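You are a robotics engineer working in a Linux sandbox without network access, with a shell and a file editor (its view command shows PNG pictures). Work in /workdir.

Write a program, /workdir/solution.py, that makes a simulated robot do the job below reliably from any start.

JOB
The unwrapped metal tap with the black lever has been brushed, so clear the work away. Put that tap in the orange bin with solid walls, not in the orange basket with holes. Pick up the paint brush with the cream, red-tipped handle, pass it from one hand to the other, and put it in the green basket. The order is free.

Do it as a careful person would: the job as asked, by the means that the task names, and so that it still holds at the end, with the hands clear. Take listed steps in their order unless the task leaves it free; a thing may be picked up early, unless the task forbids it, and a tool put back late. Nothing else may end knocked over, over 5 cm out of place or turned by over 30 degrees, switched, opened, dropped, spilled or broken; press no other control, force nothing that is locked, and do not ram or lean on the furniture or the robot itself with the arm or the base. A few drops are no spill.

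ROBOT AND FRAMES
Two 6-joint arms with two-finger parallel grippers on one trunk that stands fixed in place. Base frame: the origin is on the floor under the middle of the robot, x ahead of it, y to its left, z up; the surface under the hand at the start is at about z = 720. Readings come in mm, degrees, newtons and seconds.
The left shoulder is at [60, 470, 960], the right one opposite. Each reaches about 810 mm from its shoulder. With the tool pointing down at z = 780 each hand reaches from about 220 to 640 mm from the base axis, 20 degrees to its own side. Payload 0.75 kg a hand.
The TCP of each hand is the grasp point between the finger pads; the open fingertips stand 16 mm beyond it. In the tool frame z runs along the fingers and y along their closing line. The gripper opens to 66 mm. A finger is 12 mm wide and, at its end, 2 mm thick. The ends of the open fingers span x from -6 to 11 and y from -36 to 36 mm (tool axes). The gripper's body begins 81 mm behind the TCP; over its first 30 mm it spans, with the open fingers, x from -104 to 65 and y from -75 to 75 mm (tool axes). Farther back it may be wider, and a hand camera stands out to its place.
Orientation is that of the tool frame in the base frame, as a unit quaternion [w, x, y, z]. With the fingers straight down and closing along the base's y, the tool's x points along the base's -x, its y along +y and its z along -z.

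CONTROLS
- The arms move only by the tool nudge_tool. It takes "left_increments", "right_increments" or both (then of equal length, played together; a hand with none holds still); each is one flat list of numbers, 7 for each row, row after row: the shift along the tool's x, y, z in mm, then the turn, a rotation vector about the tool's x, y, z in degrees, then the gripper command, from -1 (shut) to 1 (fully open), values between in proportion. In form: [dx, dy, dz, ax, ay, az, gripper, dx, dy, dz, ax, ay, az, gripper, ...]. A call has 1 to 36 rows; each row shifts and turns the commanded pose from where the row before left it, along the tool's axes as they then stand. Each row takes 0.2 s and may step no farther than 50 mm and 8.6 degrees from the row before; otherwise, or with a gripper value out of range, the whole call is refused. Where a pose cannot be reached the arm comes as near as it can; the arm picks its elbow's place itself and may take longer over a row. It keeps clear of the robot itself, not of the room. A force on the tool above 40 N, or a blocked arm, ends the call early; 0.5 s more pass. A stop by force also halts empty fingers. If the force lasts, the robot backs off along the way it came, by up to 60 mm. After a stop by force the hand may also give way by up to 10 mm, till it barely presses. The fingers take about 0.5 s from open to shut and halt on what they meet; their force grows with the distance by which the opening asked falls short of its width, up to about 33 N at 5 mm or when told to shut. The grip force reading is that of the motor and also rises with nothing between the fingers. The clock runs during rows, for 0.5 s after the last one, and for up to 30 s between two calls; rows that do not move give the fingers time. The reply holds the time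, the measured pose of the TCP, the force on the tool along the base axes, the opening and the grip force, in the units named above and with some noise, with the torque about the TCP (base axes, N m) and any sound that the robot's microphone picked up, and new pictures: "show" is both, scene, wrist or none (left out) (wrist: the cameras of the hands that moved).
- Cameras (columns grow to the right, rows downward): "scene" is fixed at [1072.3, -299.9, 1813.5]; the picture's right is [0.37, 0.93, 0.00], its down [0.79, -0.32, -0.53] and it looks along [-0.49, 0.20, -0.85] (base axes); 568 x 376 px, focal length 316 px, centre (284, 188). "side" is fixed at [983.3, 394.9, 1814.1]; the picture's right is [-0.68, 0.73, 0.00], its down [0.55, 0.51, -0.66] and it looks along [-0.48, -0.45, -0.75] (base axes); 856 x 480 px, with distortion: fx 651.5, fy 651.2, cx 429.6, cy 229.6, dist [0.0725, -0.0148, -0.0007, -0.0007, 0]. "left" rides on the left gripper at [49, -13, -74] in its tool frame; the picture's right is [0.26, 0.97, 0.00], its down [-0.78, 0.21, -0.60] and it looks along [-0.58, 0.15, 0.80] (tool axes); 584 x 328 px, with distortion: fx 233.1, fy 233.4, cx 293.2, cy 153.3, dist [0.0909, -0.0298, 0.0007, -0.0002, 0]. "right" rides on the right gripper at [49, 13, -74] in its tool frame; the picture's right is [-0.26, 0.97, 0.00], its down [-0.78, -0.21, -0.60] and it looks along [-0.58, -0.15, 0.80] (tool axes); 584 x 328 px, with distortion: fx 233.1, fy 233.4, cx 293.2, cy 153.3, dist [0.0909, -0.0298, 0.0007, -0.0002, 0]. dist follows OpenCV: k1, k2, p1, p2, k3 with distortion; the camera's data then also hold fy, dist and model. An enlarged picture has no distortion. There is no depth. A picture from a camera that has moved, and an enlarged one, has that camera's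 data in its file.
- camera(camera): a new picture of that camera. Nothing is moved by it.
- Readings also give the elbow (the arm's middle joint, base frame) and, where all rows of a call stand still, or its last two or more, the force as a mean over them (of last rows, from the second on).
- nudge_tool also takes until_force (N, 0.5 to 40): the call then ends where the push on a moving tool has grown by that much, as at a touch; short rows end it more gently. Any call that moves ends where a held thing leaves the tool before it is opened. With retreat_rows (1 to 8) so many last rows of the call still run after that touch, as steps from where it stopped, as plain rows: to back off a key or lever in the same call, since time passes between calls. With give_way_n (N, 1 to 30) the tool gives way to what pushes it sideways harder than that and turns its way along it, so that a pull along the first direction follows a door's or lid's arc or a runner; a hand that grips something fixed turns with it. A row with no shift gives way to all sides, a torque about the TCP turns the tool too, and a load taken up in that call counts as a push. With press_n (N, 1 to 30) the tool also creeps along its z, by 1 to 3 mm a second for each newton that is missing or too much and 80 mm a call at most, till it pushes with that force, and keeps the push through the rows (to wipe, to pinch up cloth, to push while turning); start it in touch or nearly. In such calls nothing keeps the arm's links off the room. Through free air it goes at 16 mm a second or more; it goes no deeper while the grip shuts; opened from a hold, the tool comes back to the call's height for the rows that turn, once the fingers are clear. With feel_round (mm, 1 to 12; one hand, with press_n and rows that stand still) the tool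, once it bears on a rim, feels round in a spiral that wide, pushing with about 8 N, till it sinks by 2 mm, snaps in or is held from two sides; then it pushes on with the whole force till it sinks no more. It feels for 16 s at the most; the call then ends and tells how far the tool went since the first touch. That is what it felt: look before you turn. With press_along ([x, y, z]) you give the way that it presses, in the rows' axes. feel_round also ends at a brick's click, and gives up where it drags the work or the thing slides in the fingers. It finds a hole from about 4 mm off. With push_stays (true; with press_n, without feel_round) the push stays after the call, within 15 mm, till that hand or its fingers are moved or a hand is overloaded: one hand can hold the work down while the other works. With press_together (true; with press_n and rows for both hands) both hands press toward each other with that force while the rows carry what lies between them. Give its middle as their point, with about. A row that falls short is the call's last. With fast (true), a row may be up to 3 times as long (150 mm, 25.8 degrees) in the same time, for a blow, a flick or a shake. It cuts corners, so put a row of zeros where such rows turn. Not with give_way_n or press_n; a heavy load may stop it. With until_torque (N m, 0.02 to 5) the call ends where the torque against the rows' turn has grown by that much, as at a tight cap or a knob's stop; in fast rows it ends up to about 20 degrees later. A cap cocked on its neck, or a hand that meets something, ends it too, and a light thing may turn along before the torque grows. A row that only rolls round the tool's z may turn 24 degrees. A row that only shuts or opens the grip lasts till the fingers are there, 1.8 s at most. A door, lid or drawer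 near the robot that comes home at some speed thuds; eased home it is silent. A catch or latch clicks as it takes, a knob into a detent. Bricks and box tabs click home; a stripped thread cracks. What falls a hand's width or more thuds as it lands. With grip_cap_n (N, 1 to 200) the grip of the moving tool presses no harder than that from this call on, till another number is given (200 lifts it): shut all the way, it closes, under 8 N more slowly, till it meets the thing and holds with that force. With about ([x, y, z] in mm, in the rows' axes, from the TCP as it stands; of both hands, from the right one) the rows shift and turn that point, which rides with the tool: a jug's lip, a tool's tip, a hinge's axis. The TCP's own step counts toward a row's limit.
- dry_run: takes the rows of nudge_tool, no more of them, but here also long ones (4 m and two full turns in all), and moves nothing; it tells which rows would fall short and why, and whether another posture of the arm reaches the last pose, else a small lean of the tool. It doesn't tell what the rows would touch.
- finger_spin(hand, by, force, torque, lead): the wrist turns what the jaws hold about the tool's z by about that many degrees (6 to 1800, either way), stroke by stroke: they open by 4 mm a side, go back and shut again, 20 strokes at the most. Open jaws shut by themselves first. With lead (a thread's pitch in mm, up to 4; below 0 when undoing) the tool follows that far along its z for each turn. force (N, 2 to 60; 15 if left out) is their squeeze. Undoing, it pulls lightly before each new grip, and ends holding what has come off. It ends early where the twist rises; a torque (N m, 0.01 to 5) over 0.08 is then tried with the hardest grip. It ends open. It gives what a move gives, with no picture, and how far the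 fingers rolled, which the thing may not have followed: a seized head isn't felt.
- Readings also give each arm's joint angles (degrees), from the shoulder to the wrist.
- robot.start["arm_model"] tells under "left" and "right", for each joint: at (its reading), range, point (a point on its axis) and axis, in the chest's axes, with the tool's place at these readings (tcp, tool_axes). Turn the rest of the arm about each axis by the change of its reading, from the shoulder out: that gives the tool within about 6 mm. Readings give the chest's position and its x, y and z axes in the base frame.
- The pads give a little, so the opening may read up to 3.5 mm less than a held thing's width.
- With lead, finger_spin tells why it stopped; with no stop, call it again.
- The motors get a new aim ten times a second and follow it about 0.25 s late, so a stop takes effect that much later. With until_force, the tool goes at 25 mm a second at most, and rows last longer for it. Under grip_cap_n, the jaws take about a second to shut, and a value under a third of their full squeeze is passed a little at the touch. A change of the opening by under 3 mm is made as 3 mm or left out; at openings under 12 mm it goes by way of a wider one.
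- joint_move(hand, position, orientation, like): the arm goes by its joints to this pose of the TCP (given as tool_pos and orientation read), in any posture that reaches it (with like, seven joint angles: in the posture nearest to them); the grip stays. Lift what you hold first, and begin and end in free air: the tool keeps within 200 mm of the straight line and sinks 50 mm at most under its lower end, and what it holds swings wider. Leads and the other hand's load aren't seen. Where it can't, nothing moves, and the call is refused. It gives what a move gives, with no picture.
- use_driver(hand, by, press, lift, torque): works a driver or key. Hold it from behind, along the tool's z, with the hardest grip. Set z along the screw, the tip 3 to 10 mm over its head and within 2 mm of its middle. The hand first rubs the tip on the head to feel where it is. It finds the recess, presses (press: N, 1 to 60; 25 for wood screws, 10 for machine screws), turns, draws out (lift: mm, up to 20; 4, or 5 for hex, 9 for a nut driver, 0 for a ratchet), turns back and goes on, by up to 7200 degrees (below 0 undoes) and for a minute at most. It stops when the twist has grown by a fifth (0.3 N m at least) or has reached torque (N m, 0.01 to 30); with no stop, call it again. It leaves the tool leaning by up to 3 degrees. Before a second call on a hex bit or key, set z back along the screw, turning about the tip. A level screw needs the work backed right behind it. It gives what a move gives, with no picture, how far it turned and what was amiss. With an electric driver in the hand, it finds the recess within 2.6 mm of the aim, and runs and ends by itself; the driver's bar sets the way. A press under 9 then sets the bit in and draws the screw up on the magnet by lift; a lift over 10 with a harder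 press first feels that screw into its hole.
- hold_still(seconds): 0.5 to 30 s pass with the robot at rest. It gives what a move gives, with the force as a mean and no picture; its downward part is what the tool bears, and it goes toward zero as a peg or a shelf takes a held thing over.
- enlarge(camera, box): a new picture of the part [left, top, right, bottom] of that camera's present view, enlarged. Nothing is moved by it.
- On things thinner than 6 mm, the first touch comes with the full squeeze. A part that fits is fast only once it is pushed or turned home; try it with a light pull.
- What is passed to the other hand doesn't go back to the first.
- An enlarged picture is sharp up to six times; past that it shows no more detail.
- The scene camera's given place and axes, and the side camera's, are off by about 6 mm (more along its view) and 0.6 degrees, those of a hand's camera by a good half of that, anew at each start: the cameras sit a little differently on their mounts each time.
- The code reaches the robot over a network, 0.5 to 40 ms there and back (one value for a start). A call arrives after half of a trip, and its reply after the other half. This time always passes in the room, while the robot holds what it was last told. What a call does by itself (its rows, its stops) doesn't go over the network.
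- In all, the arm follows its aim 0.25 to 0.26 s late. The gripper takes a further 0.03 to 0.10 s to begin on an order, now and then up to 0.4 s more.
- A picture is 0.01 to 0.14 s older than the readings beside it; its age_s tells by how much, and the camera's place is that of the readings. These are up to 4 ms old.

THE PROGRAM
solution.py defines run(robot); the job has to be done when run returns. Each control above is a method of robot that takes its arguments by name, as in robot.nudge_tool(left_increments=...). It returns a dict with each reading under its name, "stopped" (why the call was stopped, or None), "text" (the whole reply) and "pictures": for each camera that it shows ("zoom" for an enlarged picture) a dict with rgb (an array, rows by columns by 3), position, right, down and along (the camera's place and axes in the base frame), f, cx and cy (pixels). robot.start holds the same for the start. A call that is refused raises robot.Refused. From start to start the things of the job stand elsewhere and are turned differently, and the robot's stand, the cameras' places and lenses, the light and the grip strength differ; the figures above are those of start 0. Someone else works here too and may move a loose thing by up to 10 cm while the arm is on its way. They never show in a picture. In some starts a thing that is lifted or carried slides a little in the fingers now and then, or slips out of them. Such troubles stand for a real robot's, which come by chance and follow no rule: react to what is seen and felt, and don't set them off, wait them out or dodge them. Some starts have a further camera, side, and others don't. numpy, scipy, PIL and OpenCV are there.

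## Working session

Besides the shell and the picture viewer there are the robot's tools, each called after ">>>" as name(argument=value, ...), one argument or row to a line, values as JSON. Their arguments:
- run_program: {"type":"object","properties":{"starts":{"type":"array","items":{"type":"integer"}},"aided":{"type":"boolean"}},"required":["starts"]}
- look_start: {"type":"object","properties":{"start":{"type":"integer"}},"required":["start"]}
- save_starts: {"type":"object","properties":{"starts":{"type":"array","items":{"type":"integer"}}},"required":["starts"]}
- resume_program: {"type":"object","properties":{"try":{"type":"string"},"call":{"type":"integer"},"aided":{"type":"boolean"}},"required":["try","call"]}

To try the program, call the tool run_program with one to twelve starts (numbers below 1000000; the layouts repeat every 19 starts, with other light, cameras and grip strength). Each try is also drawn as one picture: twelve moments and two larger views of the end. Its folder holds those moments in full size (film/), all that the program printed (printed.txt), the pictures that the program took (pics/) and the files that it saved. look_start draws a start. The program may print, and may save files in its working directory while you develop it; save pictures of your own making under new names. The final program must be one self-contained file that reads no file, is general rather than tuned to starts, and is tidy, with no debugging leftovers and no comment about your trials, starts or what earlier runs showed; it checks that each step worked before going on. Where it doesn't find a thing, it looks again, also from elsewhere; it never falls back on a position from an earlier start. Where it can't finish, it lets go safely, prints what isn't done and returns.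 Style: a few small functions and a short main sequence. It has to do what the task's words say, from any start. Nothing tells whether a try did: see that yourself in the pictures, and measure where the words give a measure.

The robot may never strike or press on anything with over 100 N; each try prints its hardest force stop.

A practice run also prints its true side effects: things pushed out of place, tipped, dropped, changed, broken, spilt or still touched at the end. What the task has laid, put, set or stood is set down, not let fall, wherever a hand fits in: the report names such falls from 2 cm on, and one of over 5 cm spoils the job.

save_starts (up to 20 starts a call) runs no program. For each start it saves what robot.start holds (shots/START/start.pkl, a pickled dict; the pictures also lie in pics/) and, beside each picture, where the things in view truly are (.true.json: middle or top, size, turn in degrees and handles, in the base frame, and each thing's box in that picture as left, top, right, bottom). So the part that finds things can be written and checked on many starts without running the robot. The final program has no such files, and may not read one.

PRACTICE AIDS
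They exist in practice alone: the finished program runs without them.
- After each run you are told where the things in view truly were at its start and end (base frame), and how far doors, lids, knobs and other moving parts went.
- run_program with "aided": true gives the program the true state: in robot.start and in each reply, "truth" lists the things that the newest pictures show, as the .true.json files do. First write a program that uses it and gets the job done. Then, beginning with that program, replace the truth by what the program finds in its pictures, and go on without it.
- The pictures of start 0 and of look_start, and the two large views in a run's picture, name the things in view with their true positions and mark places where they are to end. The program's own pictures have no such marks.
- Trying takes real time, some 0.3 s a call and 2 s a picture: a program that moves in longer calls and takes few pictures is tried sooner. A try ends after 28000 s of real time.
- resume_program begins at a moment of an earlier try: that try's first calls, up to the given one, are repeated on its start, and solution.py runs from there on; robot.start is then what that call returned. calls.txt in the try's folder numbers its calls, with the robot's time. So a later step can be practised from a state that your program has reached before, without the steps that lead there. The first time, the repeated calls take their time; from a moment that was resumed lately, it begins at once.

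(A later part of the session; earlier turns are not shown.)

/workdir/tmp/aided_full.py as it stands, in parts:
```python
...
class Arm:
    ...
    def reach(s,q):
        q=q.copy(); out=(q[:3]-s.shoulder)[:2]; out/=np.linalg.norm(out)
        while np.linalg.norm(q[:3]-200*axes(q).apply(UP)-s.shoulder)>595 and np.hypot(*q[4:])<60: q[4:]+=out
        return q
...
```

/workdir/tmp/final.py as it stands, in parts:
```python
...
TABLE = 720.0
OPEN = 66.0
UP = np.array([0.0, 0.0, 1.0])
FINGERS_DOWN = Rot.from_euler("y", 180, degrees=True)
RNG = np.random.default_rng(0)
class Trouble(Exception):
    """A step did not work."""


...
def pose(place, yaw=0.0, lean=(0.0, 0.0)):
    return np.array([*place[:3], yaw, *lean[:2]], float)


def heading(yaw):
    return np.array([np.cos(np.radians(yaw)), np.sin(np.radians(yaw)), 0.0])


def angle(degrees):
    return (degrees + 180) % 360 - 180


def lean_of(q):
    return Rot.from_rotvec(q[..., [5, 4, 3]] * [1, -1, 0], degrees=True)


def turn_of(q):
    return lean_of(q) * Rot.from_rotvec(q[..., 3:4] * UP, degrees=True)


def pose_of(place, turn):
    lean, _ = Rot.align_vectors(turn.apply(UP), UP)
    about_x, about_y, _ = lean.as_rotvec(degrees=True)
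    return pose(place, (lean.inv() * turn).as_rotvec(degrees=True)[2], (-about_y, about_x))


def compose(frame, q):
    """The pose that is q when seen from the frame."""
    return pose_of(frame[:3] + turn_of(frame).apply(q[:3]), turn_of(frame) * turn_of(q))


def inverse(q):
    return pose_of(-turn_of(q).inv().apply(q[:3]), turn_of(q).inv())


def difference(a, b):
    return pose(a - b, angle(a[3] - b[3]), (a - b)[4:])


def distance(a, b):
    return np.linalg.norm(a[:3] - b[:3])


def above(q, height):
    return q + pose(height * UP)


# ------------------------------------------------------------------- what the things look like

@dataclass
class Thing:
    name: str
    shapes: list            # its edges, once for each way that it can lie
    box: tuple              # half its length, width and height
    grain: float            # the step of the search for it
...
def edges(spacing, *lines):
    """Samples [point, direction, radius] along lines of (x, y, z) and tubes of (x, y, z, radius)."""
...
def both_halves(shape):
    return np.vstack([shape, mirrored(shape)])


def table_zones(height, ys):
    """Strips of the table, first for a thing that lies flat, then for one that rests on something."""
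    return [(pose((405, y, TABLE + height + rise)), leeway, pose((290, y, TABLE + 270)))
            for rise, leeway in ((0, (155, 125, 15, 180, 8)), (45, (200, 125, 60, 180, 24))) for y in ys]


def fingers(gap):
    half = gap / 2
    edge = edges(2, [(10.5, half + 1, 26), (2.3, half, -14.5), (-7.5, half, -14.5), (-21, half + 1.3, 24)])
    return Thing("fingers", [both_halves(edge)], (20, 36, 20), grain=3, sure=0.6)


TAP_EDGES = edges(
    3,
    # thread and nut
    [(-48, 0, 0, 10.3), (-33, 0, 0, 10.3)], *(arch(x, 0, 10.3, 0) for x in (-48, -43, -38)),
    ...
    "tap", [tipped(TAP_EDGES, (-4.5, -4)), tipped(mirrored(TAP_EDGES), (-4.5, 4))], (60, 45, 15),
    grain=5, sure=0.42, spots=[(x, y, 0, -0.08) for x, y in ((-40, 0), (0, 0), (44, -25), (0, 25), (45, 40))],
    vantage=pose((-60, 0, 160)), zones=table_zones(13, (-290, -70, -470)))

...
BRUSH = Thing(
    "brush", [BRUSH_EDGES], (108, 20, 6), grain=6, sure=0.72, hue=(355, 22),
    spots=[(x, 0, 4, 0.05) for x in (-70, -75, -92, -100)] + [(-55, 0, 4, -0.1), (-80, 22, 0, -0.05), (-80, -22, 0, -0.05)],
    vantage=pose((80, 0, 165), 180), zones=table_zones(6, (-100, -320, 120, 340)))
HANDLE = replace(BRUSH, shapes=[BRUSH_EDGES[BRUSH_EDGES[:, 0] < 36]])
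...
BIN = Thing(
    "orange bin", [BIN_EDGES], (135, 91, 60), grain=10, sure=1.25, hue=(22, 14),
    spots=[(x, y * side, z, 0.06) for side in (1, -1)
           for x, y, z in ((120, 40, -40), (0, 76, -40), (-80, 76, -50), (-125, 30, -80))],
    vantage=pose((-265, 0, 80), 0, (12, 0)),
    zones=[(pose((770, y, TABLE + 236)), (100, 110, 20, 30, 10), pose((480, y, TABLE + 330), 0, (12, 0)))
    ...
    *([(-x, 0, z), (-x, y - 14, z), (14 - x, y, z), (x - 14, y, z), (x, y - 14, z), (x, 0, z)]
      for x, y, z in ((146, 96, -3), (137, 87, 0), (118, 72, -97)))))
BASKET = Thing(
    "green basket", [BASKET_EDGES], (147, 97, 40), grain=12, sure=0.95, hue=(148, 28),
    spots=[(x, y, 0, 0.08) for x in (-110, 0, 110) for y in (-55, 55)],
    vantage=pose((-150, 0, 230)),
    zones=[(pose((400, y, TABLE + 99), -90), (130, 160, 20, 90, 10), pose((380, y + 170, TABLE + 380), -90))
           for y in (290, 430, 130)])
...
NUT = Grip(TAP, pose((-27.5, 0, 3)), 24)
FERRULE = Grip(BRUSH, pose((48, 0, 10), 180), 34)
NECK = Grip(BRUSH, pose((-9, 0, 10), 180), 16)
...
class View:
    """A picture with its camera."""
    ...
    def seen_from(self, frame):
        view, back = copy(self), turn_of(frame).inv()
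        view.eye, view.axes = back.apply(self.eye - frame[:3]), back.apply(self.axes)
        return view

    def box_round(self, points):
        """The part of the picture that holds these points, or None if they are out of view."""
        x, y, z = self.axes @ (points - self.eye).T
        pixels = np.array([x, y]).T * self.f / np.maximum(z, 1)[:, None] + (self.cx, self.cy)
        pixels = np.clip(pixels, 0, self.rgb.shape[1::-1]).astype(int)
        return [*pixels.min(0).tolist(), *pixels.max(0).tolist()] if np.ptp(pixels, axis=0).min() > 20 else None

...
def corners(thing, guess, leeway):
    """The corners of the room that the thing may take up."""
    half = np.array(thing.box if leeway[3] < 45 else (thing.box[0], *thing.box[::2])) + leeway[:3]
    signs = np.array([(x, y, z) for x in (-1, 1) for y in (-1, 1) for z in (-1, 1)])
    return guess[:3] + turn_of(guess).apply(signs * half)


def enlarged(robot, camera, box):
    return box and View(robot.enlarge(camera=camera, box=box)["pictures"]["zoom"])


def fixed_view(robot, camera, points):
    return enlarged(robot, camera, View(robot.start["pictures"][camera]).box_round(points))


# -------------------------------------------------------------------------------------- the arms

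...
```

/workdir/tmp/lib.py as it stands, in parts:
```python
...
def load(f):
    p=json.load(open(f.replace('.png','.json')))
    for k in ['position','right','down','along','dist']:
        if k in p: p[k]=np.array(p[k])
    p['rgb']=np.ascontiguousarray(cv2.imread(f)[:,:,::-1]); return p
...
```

```bash
cd /workdir/tmp; cp final.py final_v1.py; cat > edit1.py <<'E'
s=open('final_v1.py').read()
head=s[:s.index('# -------------------------------------------------------------------------------------- the arms')]
def rep(a,b):
    global head
    assert head.count(a)==1,a
    head=head.replace(a,b)
rep('''OPEN = 66.0
''','''OPEN = 66.0
BENT, STRETCHED = 560.0, 595.0      # shoulder to wrist; the force reading is poor in a stretched arm
''')
rep('''    """A step did not work."""
''','''    """A step did not work, and may be begun again."""


class Unseen(Trouble):
    """A thing is not where it was looked for."""


class Stuck(Exception):
    """A part of the job cannot be done."""
''')
rep('''def above(q, height):
    return q + pose(height * UP)
''','''def above(q, height):
    return q + pose(height * UP)


def level(q):
    return pose(q, q[3])


def slant(q):
    return np.hypot(*q[4:])
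''')
a=head.index('def table_zones'); b=head.index('TAP_EDGES = ')
head=head[:a]+'''def table_zones(height, ys):
    """Strips of the table, first for a thing that lies flat, then for one that rests on something."""
    layers = (405, 0, (155, 125, 15, 180, 8)), (460, 50, (170, 125, 60, 180, 24))
    return [(pose((x, y, TABLE + height + rise)), leeway, pose((x - 115, y, TABLE + 270 + rise)))
            for x, rise, leeway in layers for y in ys]


FINGER_EDGES = both_halves(edges(
    2,
    # outline and pocket of an open finger
    [(14.3, 35.5, 30), (2.6, 33, -14.5), (-7.4, 33, -14.5), (-19.9, 41.3, 30)],
    [(10, 37.3, 40), (-2.1, 34.2, 5.2), (-9.3, 37.4, 40)]))
FINGERS = Thing("fingers", [FINGER_EDGES], (12, 36, 14), grain=3, sure=0.7)

'''+head[b:]
rep('''    grain=5, sure=0.42, spots=[(x, y, 0, -0.08) for x, y in ((-40, 0), (0, 0), (44, -25), (0, 25), (45, 40))],
    vantage=pose((-60, 0, 160)), zones=table_zones(13, (-290, -70, -470)))''','''    grain=5, sure=0.42, vantage=pose((-60, 0, 160)), zones=table_zones(13, (-290, -70, -470)),
    spots=[(x, y, 0, -0.08) for x, y in ((-40, 0), (0, 0), (44, -25), (0, 25), (45, 40))])''')
rep('''    spots=[(x, 0, 4, 0.05) for x in (-70, -75, -92, -100)] + [(-55, 0, 4, -0.1), (-80, 22, 0, -0.05), (-80, -22, 0, -0.05)],
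''','''    spots=[*((x, 0, 4, 0.05) for x in (-70, -75, -92, -100)),
           (-55, 0, 4, -0.1), (-80, 22, 0, -0.05), (-80, -22, 0, -0.05)],
''')
rep('((146, 96, -3), (137, 87, 0), (118, 72, -97))','((141, 96, -3), (136, 88, 0), (131, 58, -103))')
rep('''grain=12, sure=0.95, hue=(148, 28),
    spots=[(x, y, 0, 0.08) for x in (-110, 0, 110) for y in (-55, 55)],''','''grain=12, sure=0.95, hue=(148, 28),
    spots=[(x, y * side, 0, weight) for x in (-110, 0, 110) for side in (1, -1)
           for y, weight in ((50, 0.04), (91, 0.04), (103, -0.04))],''')
tail='''# ------------------------------------------------------------------------------------ the arms

class Arm:
    """One arm: pose is where it reads, aim where it was told to go, and load the grip that it holds."""

    def __init__(self, robot, side):
        self.robot, self.side, self.sign = robot, side, 1 if side == "left" else -1
        self.shoulder = np.array([60.0, 470.0 * self.sign, 960.0])
        self.home = pose((330, 380 * self.sign, TABLE + 360))
        self.opening, self.load, self.free_place = OPEN, None, None
        self.read(robot.start)
        self.aim = self.pose
        self.mount = View(robot.start["pictures"][side]).seen_from(self.pose)
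        self.calibrate()

    def read(self, reply):
        """Take in the readings; a lost load or a stopped call is trouble."""
        turn = Rot.from_quat(np.roll(reply[f"{self.side}_orientation"], -1)) * FINGERS_DOWN
        self.pose = pose_of(reply[f"{self.side}_tool_pos"], turn)
        self.pose[3] = self.bearing(self.pose) + angle(self.pose[3] - self.bearing(self.pose))
        self.gap, self.push = reply[f"{self.side}_finger_gap"], reply[f"{self.side}_wrist_force"][2]
        if reply["stopped"]:
            self.aim = self.pose
        if self.load and self.gap < 5:
            name, self.load = self.load.thing.name, None
            raise Trouble(f"the {name} has left the {self.side} hand")
        if reply["stopped"]:
            raise Trouble(reply["stopped"])

    def bearing(self, q):
        return np.degrees(np.arctan2(q[1] - self.shoulder[1], q[0] - self.shoulder[0]))

    def in_reach(self, q, length, hand=pose((0, 0, 0))):
        """The pose, leaning outward as far as it takes for a hand in it to have its wrist within reach."""
        wrist, more_lean = compose(hand, pose(200 * UP)), pose((0, 0, 0), 0, heading(self.bearing(q)) / 2)
        while distance(compose(q, wrist), self.shoulder) > length:
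            q = q + more_lean
            if slant(q) > 50:
                raise Unseen(f"the place is beyond the {self.side} arm's reach")
        return q

    def in_range(self, q):
        """The pose with its yaw within the wrist's range, which is just under a full turn."""
        twist = self.aim[3] + angle(q[3] - self.aim[3]) - self.bearing(q)
        twist = np.clip(twist if abs(twist) < 185 else angle(twist), -172, 172)
        return pose(q, self.bearing(q) + twist, q[4:])

    def follow(self, way):
        rows = []
        for a, b in zip(way, way[1:]):
            back = (turn_of(a) * FINGERS_DOWN).inv()
            turn = (back * turn_of(b) * FINGERS_DOWN).as_rotvec(degrees=True)
            rows += [*back.apply((b - a)[:3]).tolist(), *turn.tolist(), 2 * self.opening / OPEN - 1]
        reply = self.robot.nudge_tool(**{f"{self.side}_increments": rows})
        self.aim = way[-1]
        self.read(reply)

    def move(self, goal, step=30, length=BENT):
        goal = self.in_reach(self.in_range(goal), length)
        change = goal - self.aim
        count = int(max(distance(goal, self.aim) / step, (abs(change[3]) + slant(change)) / 7)) + 1
        way = np.linspace(self.aim, goal, count + 1)
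        for first in range(0, count, 36):
            self.follow(way[first:first + 37])

    def creep(self, goal):
        self.move(goal, step=17, length=STRETCHED)

    def trim(self, goal):
        """Move by what is missing between the reading and the goal, which makes up for the joints' give."""
        self.creep(self.aim + difference(self.in_reach(goal, STRETCHED), self.pose))

    def feel_down(self, goal, margin):
        """Go down from the margin over the goal until something is touched, then ease off."""
        self.creep(above(goal, margin + 24))
        for height in (margin + 10, margin):
            self.trim(above(goal, height))
        free = self.push
        while self.aim[2] > goal[2] - margin - 20:
            free, height = min(free, self.push), self.pose[2]
            self.creep(above(self.aim, -3))
            if self.push > free + 5 + (height - self.pose[2]):
                return self.creep(above(self.aim, 4))
        raise Trouble(f"the {self.side} hand met no ground")

    def lift_off(self):
        """Rise until the fingertips are just free, so that they drag nothing along as they open."""
        ground = self.pose[2]
        for _ in range(10):
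            if self.pose[2] < ground + 2.5:
                self.creep(above(self.aim, 3))

    def settle(self):
        self.read(self.robot.hold_still(seconds=0.5))

    def set_fingers(self, opening):
        self.opening = float(opening)
        self.follow([self.aim] * 4)

    def close_on(self, grip):
        self.set_fingers(0)
        if abs(self.gap - grip.width) > 7:
            raise Trouble(f"the {self.side} fingers shut to {self.gap:.0f} mm, not on the {grip.thing.name}")
        self.load = grip

    def let_go(self):
        self.load = None
        self.set_fingers(min(self.gap + 22, OPEN))

    def withdraw(self):
        """Leave the work: an empty hand opens, a level hand draws back, and the hand rises."""
        if not self.load and min(self.gap, self.opening) < 35:
            self.let_go()
        if slant(self.aim) > 60 and self.aim[2] < TABLE + 260:
            self.creep(compose(self.aim, pose(70 * UP)))
        if self.aim[2] < TABLE + 260:
            self.move(above(self.aim, TABLE + 280 - self.aim[2]), step=20)
        if not self.load and self.gap < OPEN - 3:
            self.set_fingers(OPEN)

    def park(self):
        """Go high and to the side, clear of the work and of the cameras' view."""
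        if self.aim is not self.home:
            reply = self.robot.joint_move(
                hand=self.side, position=self.home[:3].tolist(), orientation=[0.0, 0.0, 1.0, 0.0],
                like=list(self.robot.start[f"{self.side}_joint angles"]))
            self.aim = self.home
            self.read(reply)

    def fit(self, thing, guess, leeway):
        """Score and pose of the thing in the hand's camera, with guess and pose seen from the hand."""
        view = enlarged(self.robot, self.side, self.mount.box_round(corners(thing, guess, leeway)))
        if view:
            view.eye, view.axes = self.mount.eye, self.mount.axes
        return match(view, thing, guess, leeway)

    def calibrate(self):
        """Find the camera's true place on the hand from where it shows the fingers."""
        score, seen = self.fit(FINGERS, pose((0, 0, 0)), (12, 12, 14, 0.3, 0.3))
        if score > FINGERS.sure:
            self.mount.eye -= seen[:3]

    def rate(self, thing, guess, leeway):
        self.settle()
        score, seen = self.fit(thing, compose(inverse(self.pose), guess), leeway)
        return score, compose(self.pose, seen)

    def look(self, thing, guess, leeway):
        score, seen = self.rate(thing, guess, leeway)
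        if score < thing.sure:
            raise Unseen(f"the {self.side} camera does not show the {thing.name}")
        return seen

    def levelled(self, seen):
        """A slight lean of a thing at rest is the hand's own: turn it away, about the hand."""
        if slant(seen) > 13:
            return seen
        return pose(self.pose[:3] + lean_of(seen).inv().apply((seen - self.pose)[:3]), seen[3])


# ------------------------------------------------------------------------------------- finding

def survey(arm, camera, thing, middle, leeway, lookout):
    """Score and pose of the thing's best fit in one zone."""
    if camera != arm.side:
        return match(fixed_view(arm.robot, camera, corners(thing, middle, leeway)), thing, middle, leeway)
    if distance(lookout, arm.shoulder) > 660:
        return 0.0, middle
    arm.move(lookout)
    return arm.rate(thing, middle, leeway)


def hints(arm, thing):
    """Poses where the thing may be, from the fixed cameras and then from the hand's, zone by zone."""
    given = []
    for camera in [name for name in ("scene", "side") if name in arm.robot.start["pictures"]] + [arm.side]:
        for zone in thing.zones:
            for _ in range(2):
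                score, seen = survey(arm, camera, thing, *zone)
                if score < 0.85 * thing.sure or any(distance(seen, old) < 25 for old in given):
                    break
                given.append(seen)
                yield seen


def inspect(arm, thing, seen):
    """Look at the thing from its vantage, until it is seen where it was expected."""
    vantage = compose(thing.vantage, pose((0, -22 * arm.sign, 0)))
    leeway = (11 * thing.grain, 11 * thing.grain, 25, 25, 20)
    for _ in range(3):
        goal = compose(arm.in_reach(level(seen), BENT, vantage), vantage)
        over_the_stock = TABLE + min(goal[0] - 340, 290)
        arm.move(above(goal, max(over_the_stock - goal[2], 0)))
        expected, seen = seen, arm.levelled(arm.look(thing, level(seen), leeway))
        if distance(seen, expected) < 30:
            break
    return seen


def find(arm, thing):
    for _ in range(2):
        for hint in hints(arm, thing):
            try:
                return inspect(arm, thing, hint)
            except Unseen:
                stand_clear([arm])
    raise Stuck(f"the {thing.name} is nowhere to be seen within reach")


class Container:
    """The bin or the basket: found by the empty hand, then watched by the scene camera."""

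    def __init__(self, arm, thing):
        self.robot, self.thing, self.pose, self.spot = arm.robot, thing, find(arm, thing), None
        leeway = (45, 45, 5, 8, 2)
        view = fixed_view(self.robot, "scene", corners(thing, self.pose, leeway))
        _, self.watched = match(view, thing, self.pose, leeway)

    def check_place(self):
        leeway = (110, 110, 3, 35, 1)
        view = fixed_view(self.robot, "scene", corners(self.thing, self.watched, leeway))
        score_here, _ = match(view, self.thing, self.watched, (4, 4, 3, 2, 1))
        score, seen = match(view, self.thing, self.watched, leeway)
        if score > max(score_here + 0.15, 0.7 * self.thing.sure):
            self.pose, self.watched = self.pose + difference(seen, self.watched) * [1, 1, 0, 1, 0, 0], seen
            raise Trouble(f"the {self.thing.name} has been moved")

    def holds(self, thing, seen):
        """Whether both ends of the thing are within the rim and below it."""
        seen = compose(inverse(self.pose), seen)
        ends = np.array([compose(seen, pose((share * thing.box[0], 0, 0))) for share in (-0.8, 0.8)])
        return (abs(ends[:, :2]) < self.thing.box[:2]).all() and (ends[:, 2] < 0).all()

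    def locate(self, arm, thing):
        """The thing's pose. Once it was brought here, its spot comes first, and a fainter fit will do."""
        if self.spot is not None:
            try:
                return inspect(arm, replace(thing, sure=0.8 * thing.sure), compose(self.pose, self.spot))
            except Unseen:
                stand_clear([arm])
        return find(arm, thing)


# ------------------------------------------------------------------------------------ handling

def stand_clear(arms):
    for arm in sorted(arms, key=lambda arm: arm.load is not None):
        arm.withdraw()
    for arm in arms:
        if not arm.load:
            arm.park()


def empty_hands(arms):
    """Set down on the table whatever is still held."""
    for arm in arms:
        if arm.load:
            arm.move(above(arm.free_place, 260))
            arm.feel_down(arm.free_place, 24)
            arm.let_go()
    stand_clear(arms)


def pick(arm, grip, seen):
    for _ in range(3):
        arm.creep(above(compose(seen, grip.hand), 52))
        expected, seen = seen, arm.levelled(arm.look(grip.thing, seen, (22, 22, 14, 12, 12)))
        if distance(seen, expected) < 12:
            break
    arm.opening, arm.free_place = grip.width + 24, compose(seen, grip.hand)
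    arm.feel_down(arm.free_place, 10)
    arm.close_on(grip)
    arm.creep(above(arm.aim, 90))


def pass_brush(giver, taker):
    """The giver holds the brush upright by its ferrule; the taker comes from the other side to its neck."""
    if taker.load:
        return
    if not giver.load:
        pick(giver, FERRULE, find(giver, BRUSH))
        giver.move(pose((400, -120, TABLE + 150), 90))
    giver.move(pose((400, -90, TABLE + 190), 90, (0, 90)))
    brush = giver.look(BRUSH, compose(giver.pose, inverse(FERRULE.hand)), (30, 10, 15, 12, 28))
    brush = compose(brush, pose((0, 0, 0), 0, (0, 180)))
    taker.move(pose((400, 130, TABLE + 290), -90))
    taker.move(compose(brush, NECK.hand + pose((20, 0, 95))))
    meet(taker, taker.look(HANDLE, brush, (60, 70, 45, 20, 24)))
    taker.free_place = pose((380, -80, TABLE + 16), -90)
    taker.close_on(NECK)
    giver.let_go()
    taker.settle()


def meet(arm, brush):
    """Bring the open fingers round the neck of the offered brush, looking after each step."""
    for standoff in (35, -4, -4, -4, -4, -4):
        arm.trim(compose(brush, above(NECK.hand, standoff)))
        brush = arm.look(HANDLE, brush, (20, 20, 15, 10, 12))
        miss = abs(compose(inverse(brush), arm.pose) - above(NECK.hand, -4))[:3]
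        if (miss < (7, 4, 3)).all():
            break
    if (miss > (14, 10, 6)).any():
        raise Trouble("the hands did not meet at the brush")


def lower_tap(arm, target):
    """Carry the tap over the bin's low lip and down onto what lies in the bin."""
    goal = compose(target.pose, pose((-72, 0, -95), 0, (25, 0)))
    if arm.aim[2] < TABLE + 200:
        arm.move(pose((430, goal[1], max(arm.aim[2], TABLE + 140)), goal[3]))
    arm.move(compose(target.pose, pose((-250, 0, 60), 0, (25, 0))))
    arm.move(above(goal, 130))
    target.check_place()
    target.spot = pose((-40, 8, -102))
    arm.feel_down(goal, 27)


def lower_brush(arm, target):
    """Carry the brush over the basket and down, level, onto the middle of its floor."""
    if arm.aim[2] < TABLE + 200:
        arm.withdraw()
    arm.move(above(target.pose, 110))
    target.check_place()
    target.spot = pose((0, 0, -98), 180)
    brush = arm.look(HANDLE, compose(arm.pose, inverse(NECK.hand)), (35, 8, 20, 8, 28))
    arm.feel_down(compose(compose(target.pose, target.spot), compose(inverse(brush), arm.pose)), 21)
    arm.lift_off()


def stow(arm, grip, target, lower):
    """Take the thing and set it down in the container, until it is seen lying there."""
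    for _ in range(3):
        if not arm.load:
            seen = target.locate(arm, grip.thing)
            if target.holds(grip.thing, seen):
                return target.check_place()
            target.spot = None
            pick(arm, grip, seen)
        lower(arm, target)
        arm.let_go()
        arm.withdraw()
    raise Trouble(f"the {grip.thing.name} is not yet seen in the {target.thing.name}")


# ------------------------------------------------------------------------------------- the job

def attempt(arms, step, *details):
    """Do a step; after trouble, get clear and begin it again, every third time with a new grip."""
    for number in range(8):
        try:
            stand_clear(arms)
            if number in (3, 6):
                empty_hands(arms)
            return step(*details)
        except (Trouble, arms[0].robot.Refused) as trouble:
            print(f"Trouble: {trouble}")
    raise Stuck("it went wrong each time")


def clear_tap(left, right):
    target = attempt([left, right], Container, right, BIN)
    attempt([left, right], stow, right, NUT, target, lower_tap)


def clear_brush(left, right):
    target = attempt([left, right], Container, left, BASKET)
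    attempt([left, right], pass_brush, right, left)
    attempt([left, right], stow, left, NECK, target, lower_brush)


def come_to_rest(*arms):
    attempt(arms, empty_hands, arms)


def run(robot):
    arms = Arm(robot, "left"), Arm(robot, "right")
    for part, words in ((clear_tap, "the tap is in the orange bin"),
                        (come_to_rest, "the hands are empty and clear"),
                        (clear_brush, "the brush is passed over and in the green basket"),
                        (come_to_rest, "the hands are empty and clear")):
        try:
            part(*arms)
        except Stuck as reason:
            print(f"NOT DONE: {words} ({reason})")
'''
open('final.py','w').write(head+tail)
E
python3 edit1.py; cat > devtail.py <<'E'


# ---- dev logging
import pickle, time
np.set_printoptions(precision=1,suppress=True,linewidth=200)
_LOG=open('log.txt','w'); _M=[]
def log(*a): print(*a,file=_LOG,flush=True)
_match=match
def match(view,thing,guess,leeway):
    t=time.process_time(); s,q=_match(view,thing,guess,leeway)
    log('  M%d'%len(_M),thing.name,'%.2f'%s,q,'d',difference(q,guess),'%.1fs'%(time.process_time()-t),'f',view and int(view.f),leeway)
    _M.append((view and {k:copy(v) for k,v in vars(view).items()},vars(thing),guess,leeway,s,q)); return s,q
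_read=Arm.read
def _r(s,o):
    try: _read(s,o)
    finally:
        log(s.side[0],'t',o['time_s'],s.pose,'F',np.array(o[s.side+'_wrist_force']),'gap',s.gap,'q',np.array(o[s.side+'_joint angles'])[3:],o['stopped'] or '',[v for k,v in o.items() if 'sound' in k] or '')
Arm.read=_r
_move=Arm.move
def _m(s,g,*a,**k): log(' >',g); return _move(s,g,*a,**k)
Arm.move=_m
_run=run
def run(robot):
    try: _run(robot)
    finally: pickle.dump(_M,open('data.pkl','wb'))
E
cat final.py devtail.py > ../solution.py; python3 -c "import final"; awk 'length>110{print FILENAME":"FNR": "length}' final.py
```

```text
final.py:245: 112
```

>>> run_program(
  starts=[63,65,62,67],
)

```text
start 63: the program ran to its end; ended at 171 s after 137 calls; force stops 0; side effects: none; picture: runs/010_start63/film.png
truly, at the start (base frame, mm): black-lever tap middle [459.0, -223.0, 733.0], turned -41.0 degrees; parts bin middle [773.0, -335.0, 887.0], turned -93.0 degrees; paint brush middle [375.0, -78.0, 726.0], turned 30.0 degrees; plastic basket middle [400.0, 252.0, 769.0], turned -2.0 degrees
truly, at the end (base frame, mm): black-lever tap middle [734.0, -330.0, 852.0], turned 6.0 degrees; parts bin middle [774.0, -334.0, 887.0], turned -93.0 degrees; paint brush middle [396.0, 272.0, 729.0], turned 90.0 degrees; plastic basket middle [399.0, 258.0, 769.0], turned -2.0 degrees; ball valve middle [388.0, -460.0, 738.0], turned -90.0 degrees; ball valve handle middle [418.0, -460.0, 730.0], turned to 0.0 degrees (shut 0.0, open 90.0); hinge leaf middle [679.0, -312.0, 839.0], turned to -0.0 degrees (shut 0.0, open 175.0); butt hinge middle [700.0, -314.0, 840.0], turned -93.0 degrees; tap flange middle [697.0, -364.0, 826.0], turned -89.0 degrees; small bag of hinges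 middle [699.0, -324.0, 832.0]; butt hinge middle [702.0, -313.0, 836.0], turned -93.0 degrees; butt hinge middle [705.0, -313.0, 831.0], turned -93.0 degrees
truly, parts that move: ball valve handle turns from 0 (shut) to 90 (open) degrees: 0 at the start, 0 to 0 on the way, 0 at the end; black-lever tap handle turns from 0 (shut) to 90 (open) degrees: 0 at the start, 0 to 0.7 on the way, 0.7 at the end; hinge leaf turns from 0 (shut) to 175 (open) degrees: -0 at the start, -0 to -0 on the way, -0 at the end; long-lever tap handle turns from 0 (shut) to 90 (open) degrees: 0 at the start, 0 to 0.1 on the way, 0.1 at the end; valve box lid turns from 0 (shut) to 170 (open) degrees: -0 at the start, -0 to -0 on the way, -0 at the end

start 65: the program ran to its end; ended at 183 s after 139 calls; force stops 0; side effects: none; picture: runs/010_start65/film.png
truly, at the start (base frame, mm): black-lever tap middle [346.0, -336.0, 733.0], turned -146.0 degrees; parts bin middle [773.0, -334.0, 887.0], turned -93.0 degrees; paint brush middle [391.0, -138.0, 726.0], turned 34.0 degrees; plastic basket middle [386.0, 247.0, 769.0], turned -20.0 degrees
truly, at the end (base frame, mm): black-lever tap middle [737.0, -329.0, 852.0], turned 3.0 degrees; parts bin middle [773.0, -334.0, 887.0], turned -93.0 degrees; paint brush middle [391.0, 259.0, 729.0], turned 72.0 degrees; plastic basket middle [386.0, 247.0, 769.0], turned -20.0 degrees; ball valve middle [388.0, -460.0, 738.0], turned -90.0 degrees; ball valve handle middle [418.0, -460.0, 730.0], turned to 0.0 degrees (shut 0.0, open 90.0); hinge leaf middle [680.0, -307.0, 839.0], turned to -0.0 degrees (shut 0.0, open 175.0); small bag of hinges middle [697.0, -319.0, 834.0]; butt hinge middle [701.0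, -308.0, 840.0], turned -93.0 degrees; tap flange middle [700.0, -358.0, 825.0], turned -92.0 degrees
truly, parts that move: black-lever tap handle turns from 0 (shut) to 90 (open) degrees: 0 at the start, 0 to 0 on the way, 0 at the end; ball valve handle turns from 0 (shut) to 90 (open) degrees: 0 at the start, 0 to 0 on the way, 0 at the end; hinge leaf turns from 0 (shut) to 175 (open) degrees: -0 at the start, -0 to -0 on the way, -0 at the end; long-lever tap handle turns from 0 (shut) to 90 (open) degrees: 0 at the start, 0 to 0.3 on the way, 0.3 at the end; valve box lid turns from 0 (shut) to 170 (open) degrees: -0 at the start, -0 to -0 on the way, -0 at the end

start 62: the program ran to its end; ended at 183 s after 146 calls; force stops 0; side effects: none; picture: runs/010_start62/film.png
truly, at the start (base frame, mm): black-lever tap middle [372.0, -316.0, 733.0], turned 16.0 degrees; parts bin middle [773.0, -334.0, 887.0], turned -93.0 degrees; paint brush middle [419.0, -27.0, 726.0], turned 60.0 degrees; plastic basket middle [391.0, 373.0, 769.0], turned -166.0 degrees; black-lever tap handle middle [377.0, -270.0, 729.0], turned to 0.0 degrees (shut 0.0, open 90.0)
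truly, at the end (base frame, mm): black-lever tap middle [735.0, -331.0, 852.0], turned 10.0 degrees; parts bin middle [773.0, -334.0, 887.0], turned -93.0 degrees; paint brush middle [379.0, 383.0, 729.0], turned 105.0 degrees; plastic basket middle [391.0, 373.0, 769.0], turned -166.0 degrees; ball valve middle [388.0, -460.0, 738.0], turned -90.0 degrees; ball valve handle middle [418.0, -460.0, 730.0], turned to 0.0 degrees (shut 0.0, open 90.0); small bag of hinges middle [696.0, -318.0, 833.0]; tap flange middle [699.0, -355.0, 825.0], turned -89.0 degrees
truly, parts that move: black-lever tap handle turns from 0 (shut) to 90 (open) degrees: 0 at the start, 0 to 0.2 on the way, 0.2 at the end; ball valve handle turns from 0 (shut) to 90 (open) degrees: 0 at the start, 0 to 0 on the way, 0 at the end; long-lever tap handle turns from 0 (shut) to 90 (open) degrees: 0 at the start, 0 to 0.1 on the way, 0.1 at the end; hinge leaf turns from 0 (shut) to 175 (open) degrees: -0 at the start, -0 to -0 on the way, -0 at the end; valve box lid turns from 0 (shut) to 170 (open) degrees: -0 at the start, -0 to -0 on the way, -0 at the end

start 67: the program ran to its end; ended at 178 s after 137 calls; force stops 0; side effects: none; picture: runs/010_start67/film.png
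truly, at the start (base frame, mm): black-lever tap middle [354.0, -271.0, 733.0], turned 63.0 degrees; parts bin middle [773.0, -334.0, 887.0], turned -93.0 degrees; paint brush middle [348.0, -76.0, 726.0], turned 39.0 degrees; plastic basket middle [410.0, 276.0, 769.0], turned -171.0 degrees; black-lever tap handle middle [324.0, -236.0, 729.0], turned to 0.0 degrees (shut 0.0, open 90.0)
truly, at the end (base frame, mm): black-lever tap middle [737.0, -332.0, 852.0], turned 4.0 degrees; parts bin middle [773.0, -334.0, 887.0], turned -93.0 degrees; paint brush middle [397.0, 283.0, 729.0], turned 101.0 degrees; plastic basket middle [410.0, 276.0, 769.0], turned -172.0 degrees; ball valve middle [388.0, -460.0, 738.0], turned -90.0 degrees; ball valve handle middle [418.0, -460.0, 730.0], turned to 0.0 degrees (shut 0.0, open 90.0); hinge leaf middle [681.0, -313.0, 840.0], turned to -0.0 degrees (shut 0.0, open 175.0); tap flange middle [696.0, -365.0, 826.0], turned -88.0 degrees; small bag of hinges middle [697.0, -325.0, 833.0]; butt hinge middle [702.0, -315.0, 840.0], turned -94.0 degrees; butt hinge middle [703.0, -314.0, 836.0], turned -93.0 degrees; butt hinge middle [706.0, -314.0, 831.0], turned -93.0 degrees
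truly, parts that move: black-lever tap handle turns from 0 (shut) to 90 (open) degrees: 0 at the start, 0 to 0 on the way, 0 at the end; ball valve handle turns from 0 (shut) to 90 (open) degrees: 0 at the start, 0 to 0 on the way, 0 at the end; hinge leaf turns from 0 (shut) to 175 (open) degrees: -0 at the start, -0 to -0 on the way, -0 at the end; long-lever tap handle turns from 0 (shut) to 90 (open) degrees: 0 at the start, 0 to 0.2 on the way, 0.2 at the end; hinge leaf turns from 0 (shut) to 175 (open) degrees: -0 at the start, -0 to -0 on the way, -0 at the end; hinge leaf turns from 0 (shut) to 175 (open) degrees: 0 at the start, 0 to 0 on the way, 0 at the end; valve box lid turns from 0 (shut) to 170 (open) degrees: -0 at the start, -0 to -0 on the way, -0 at the end
```

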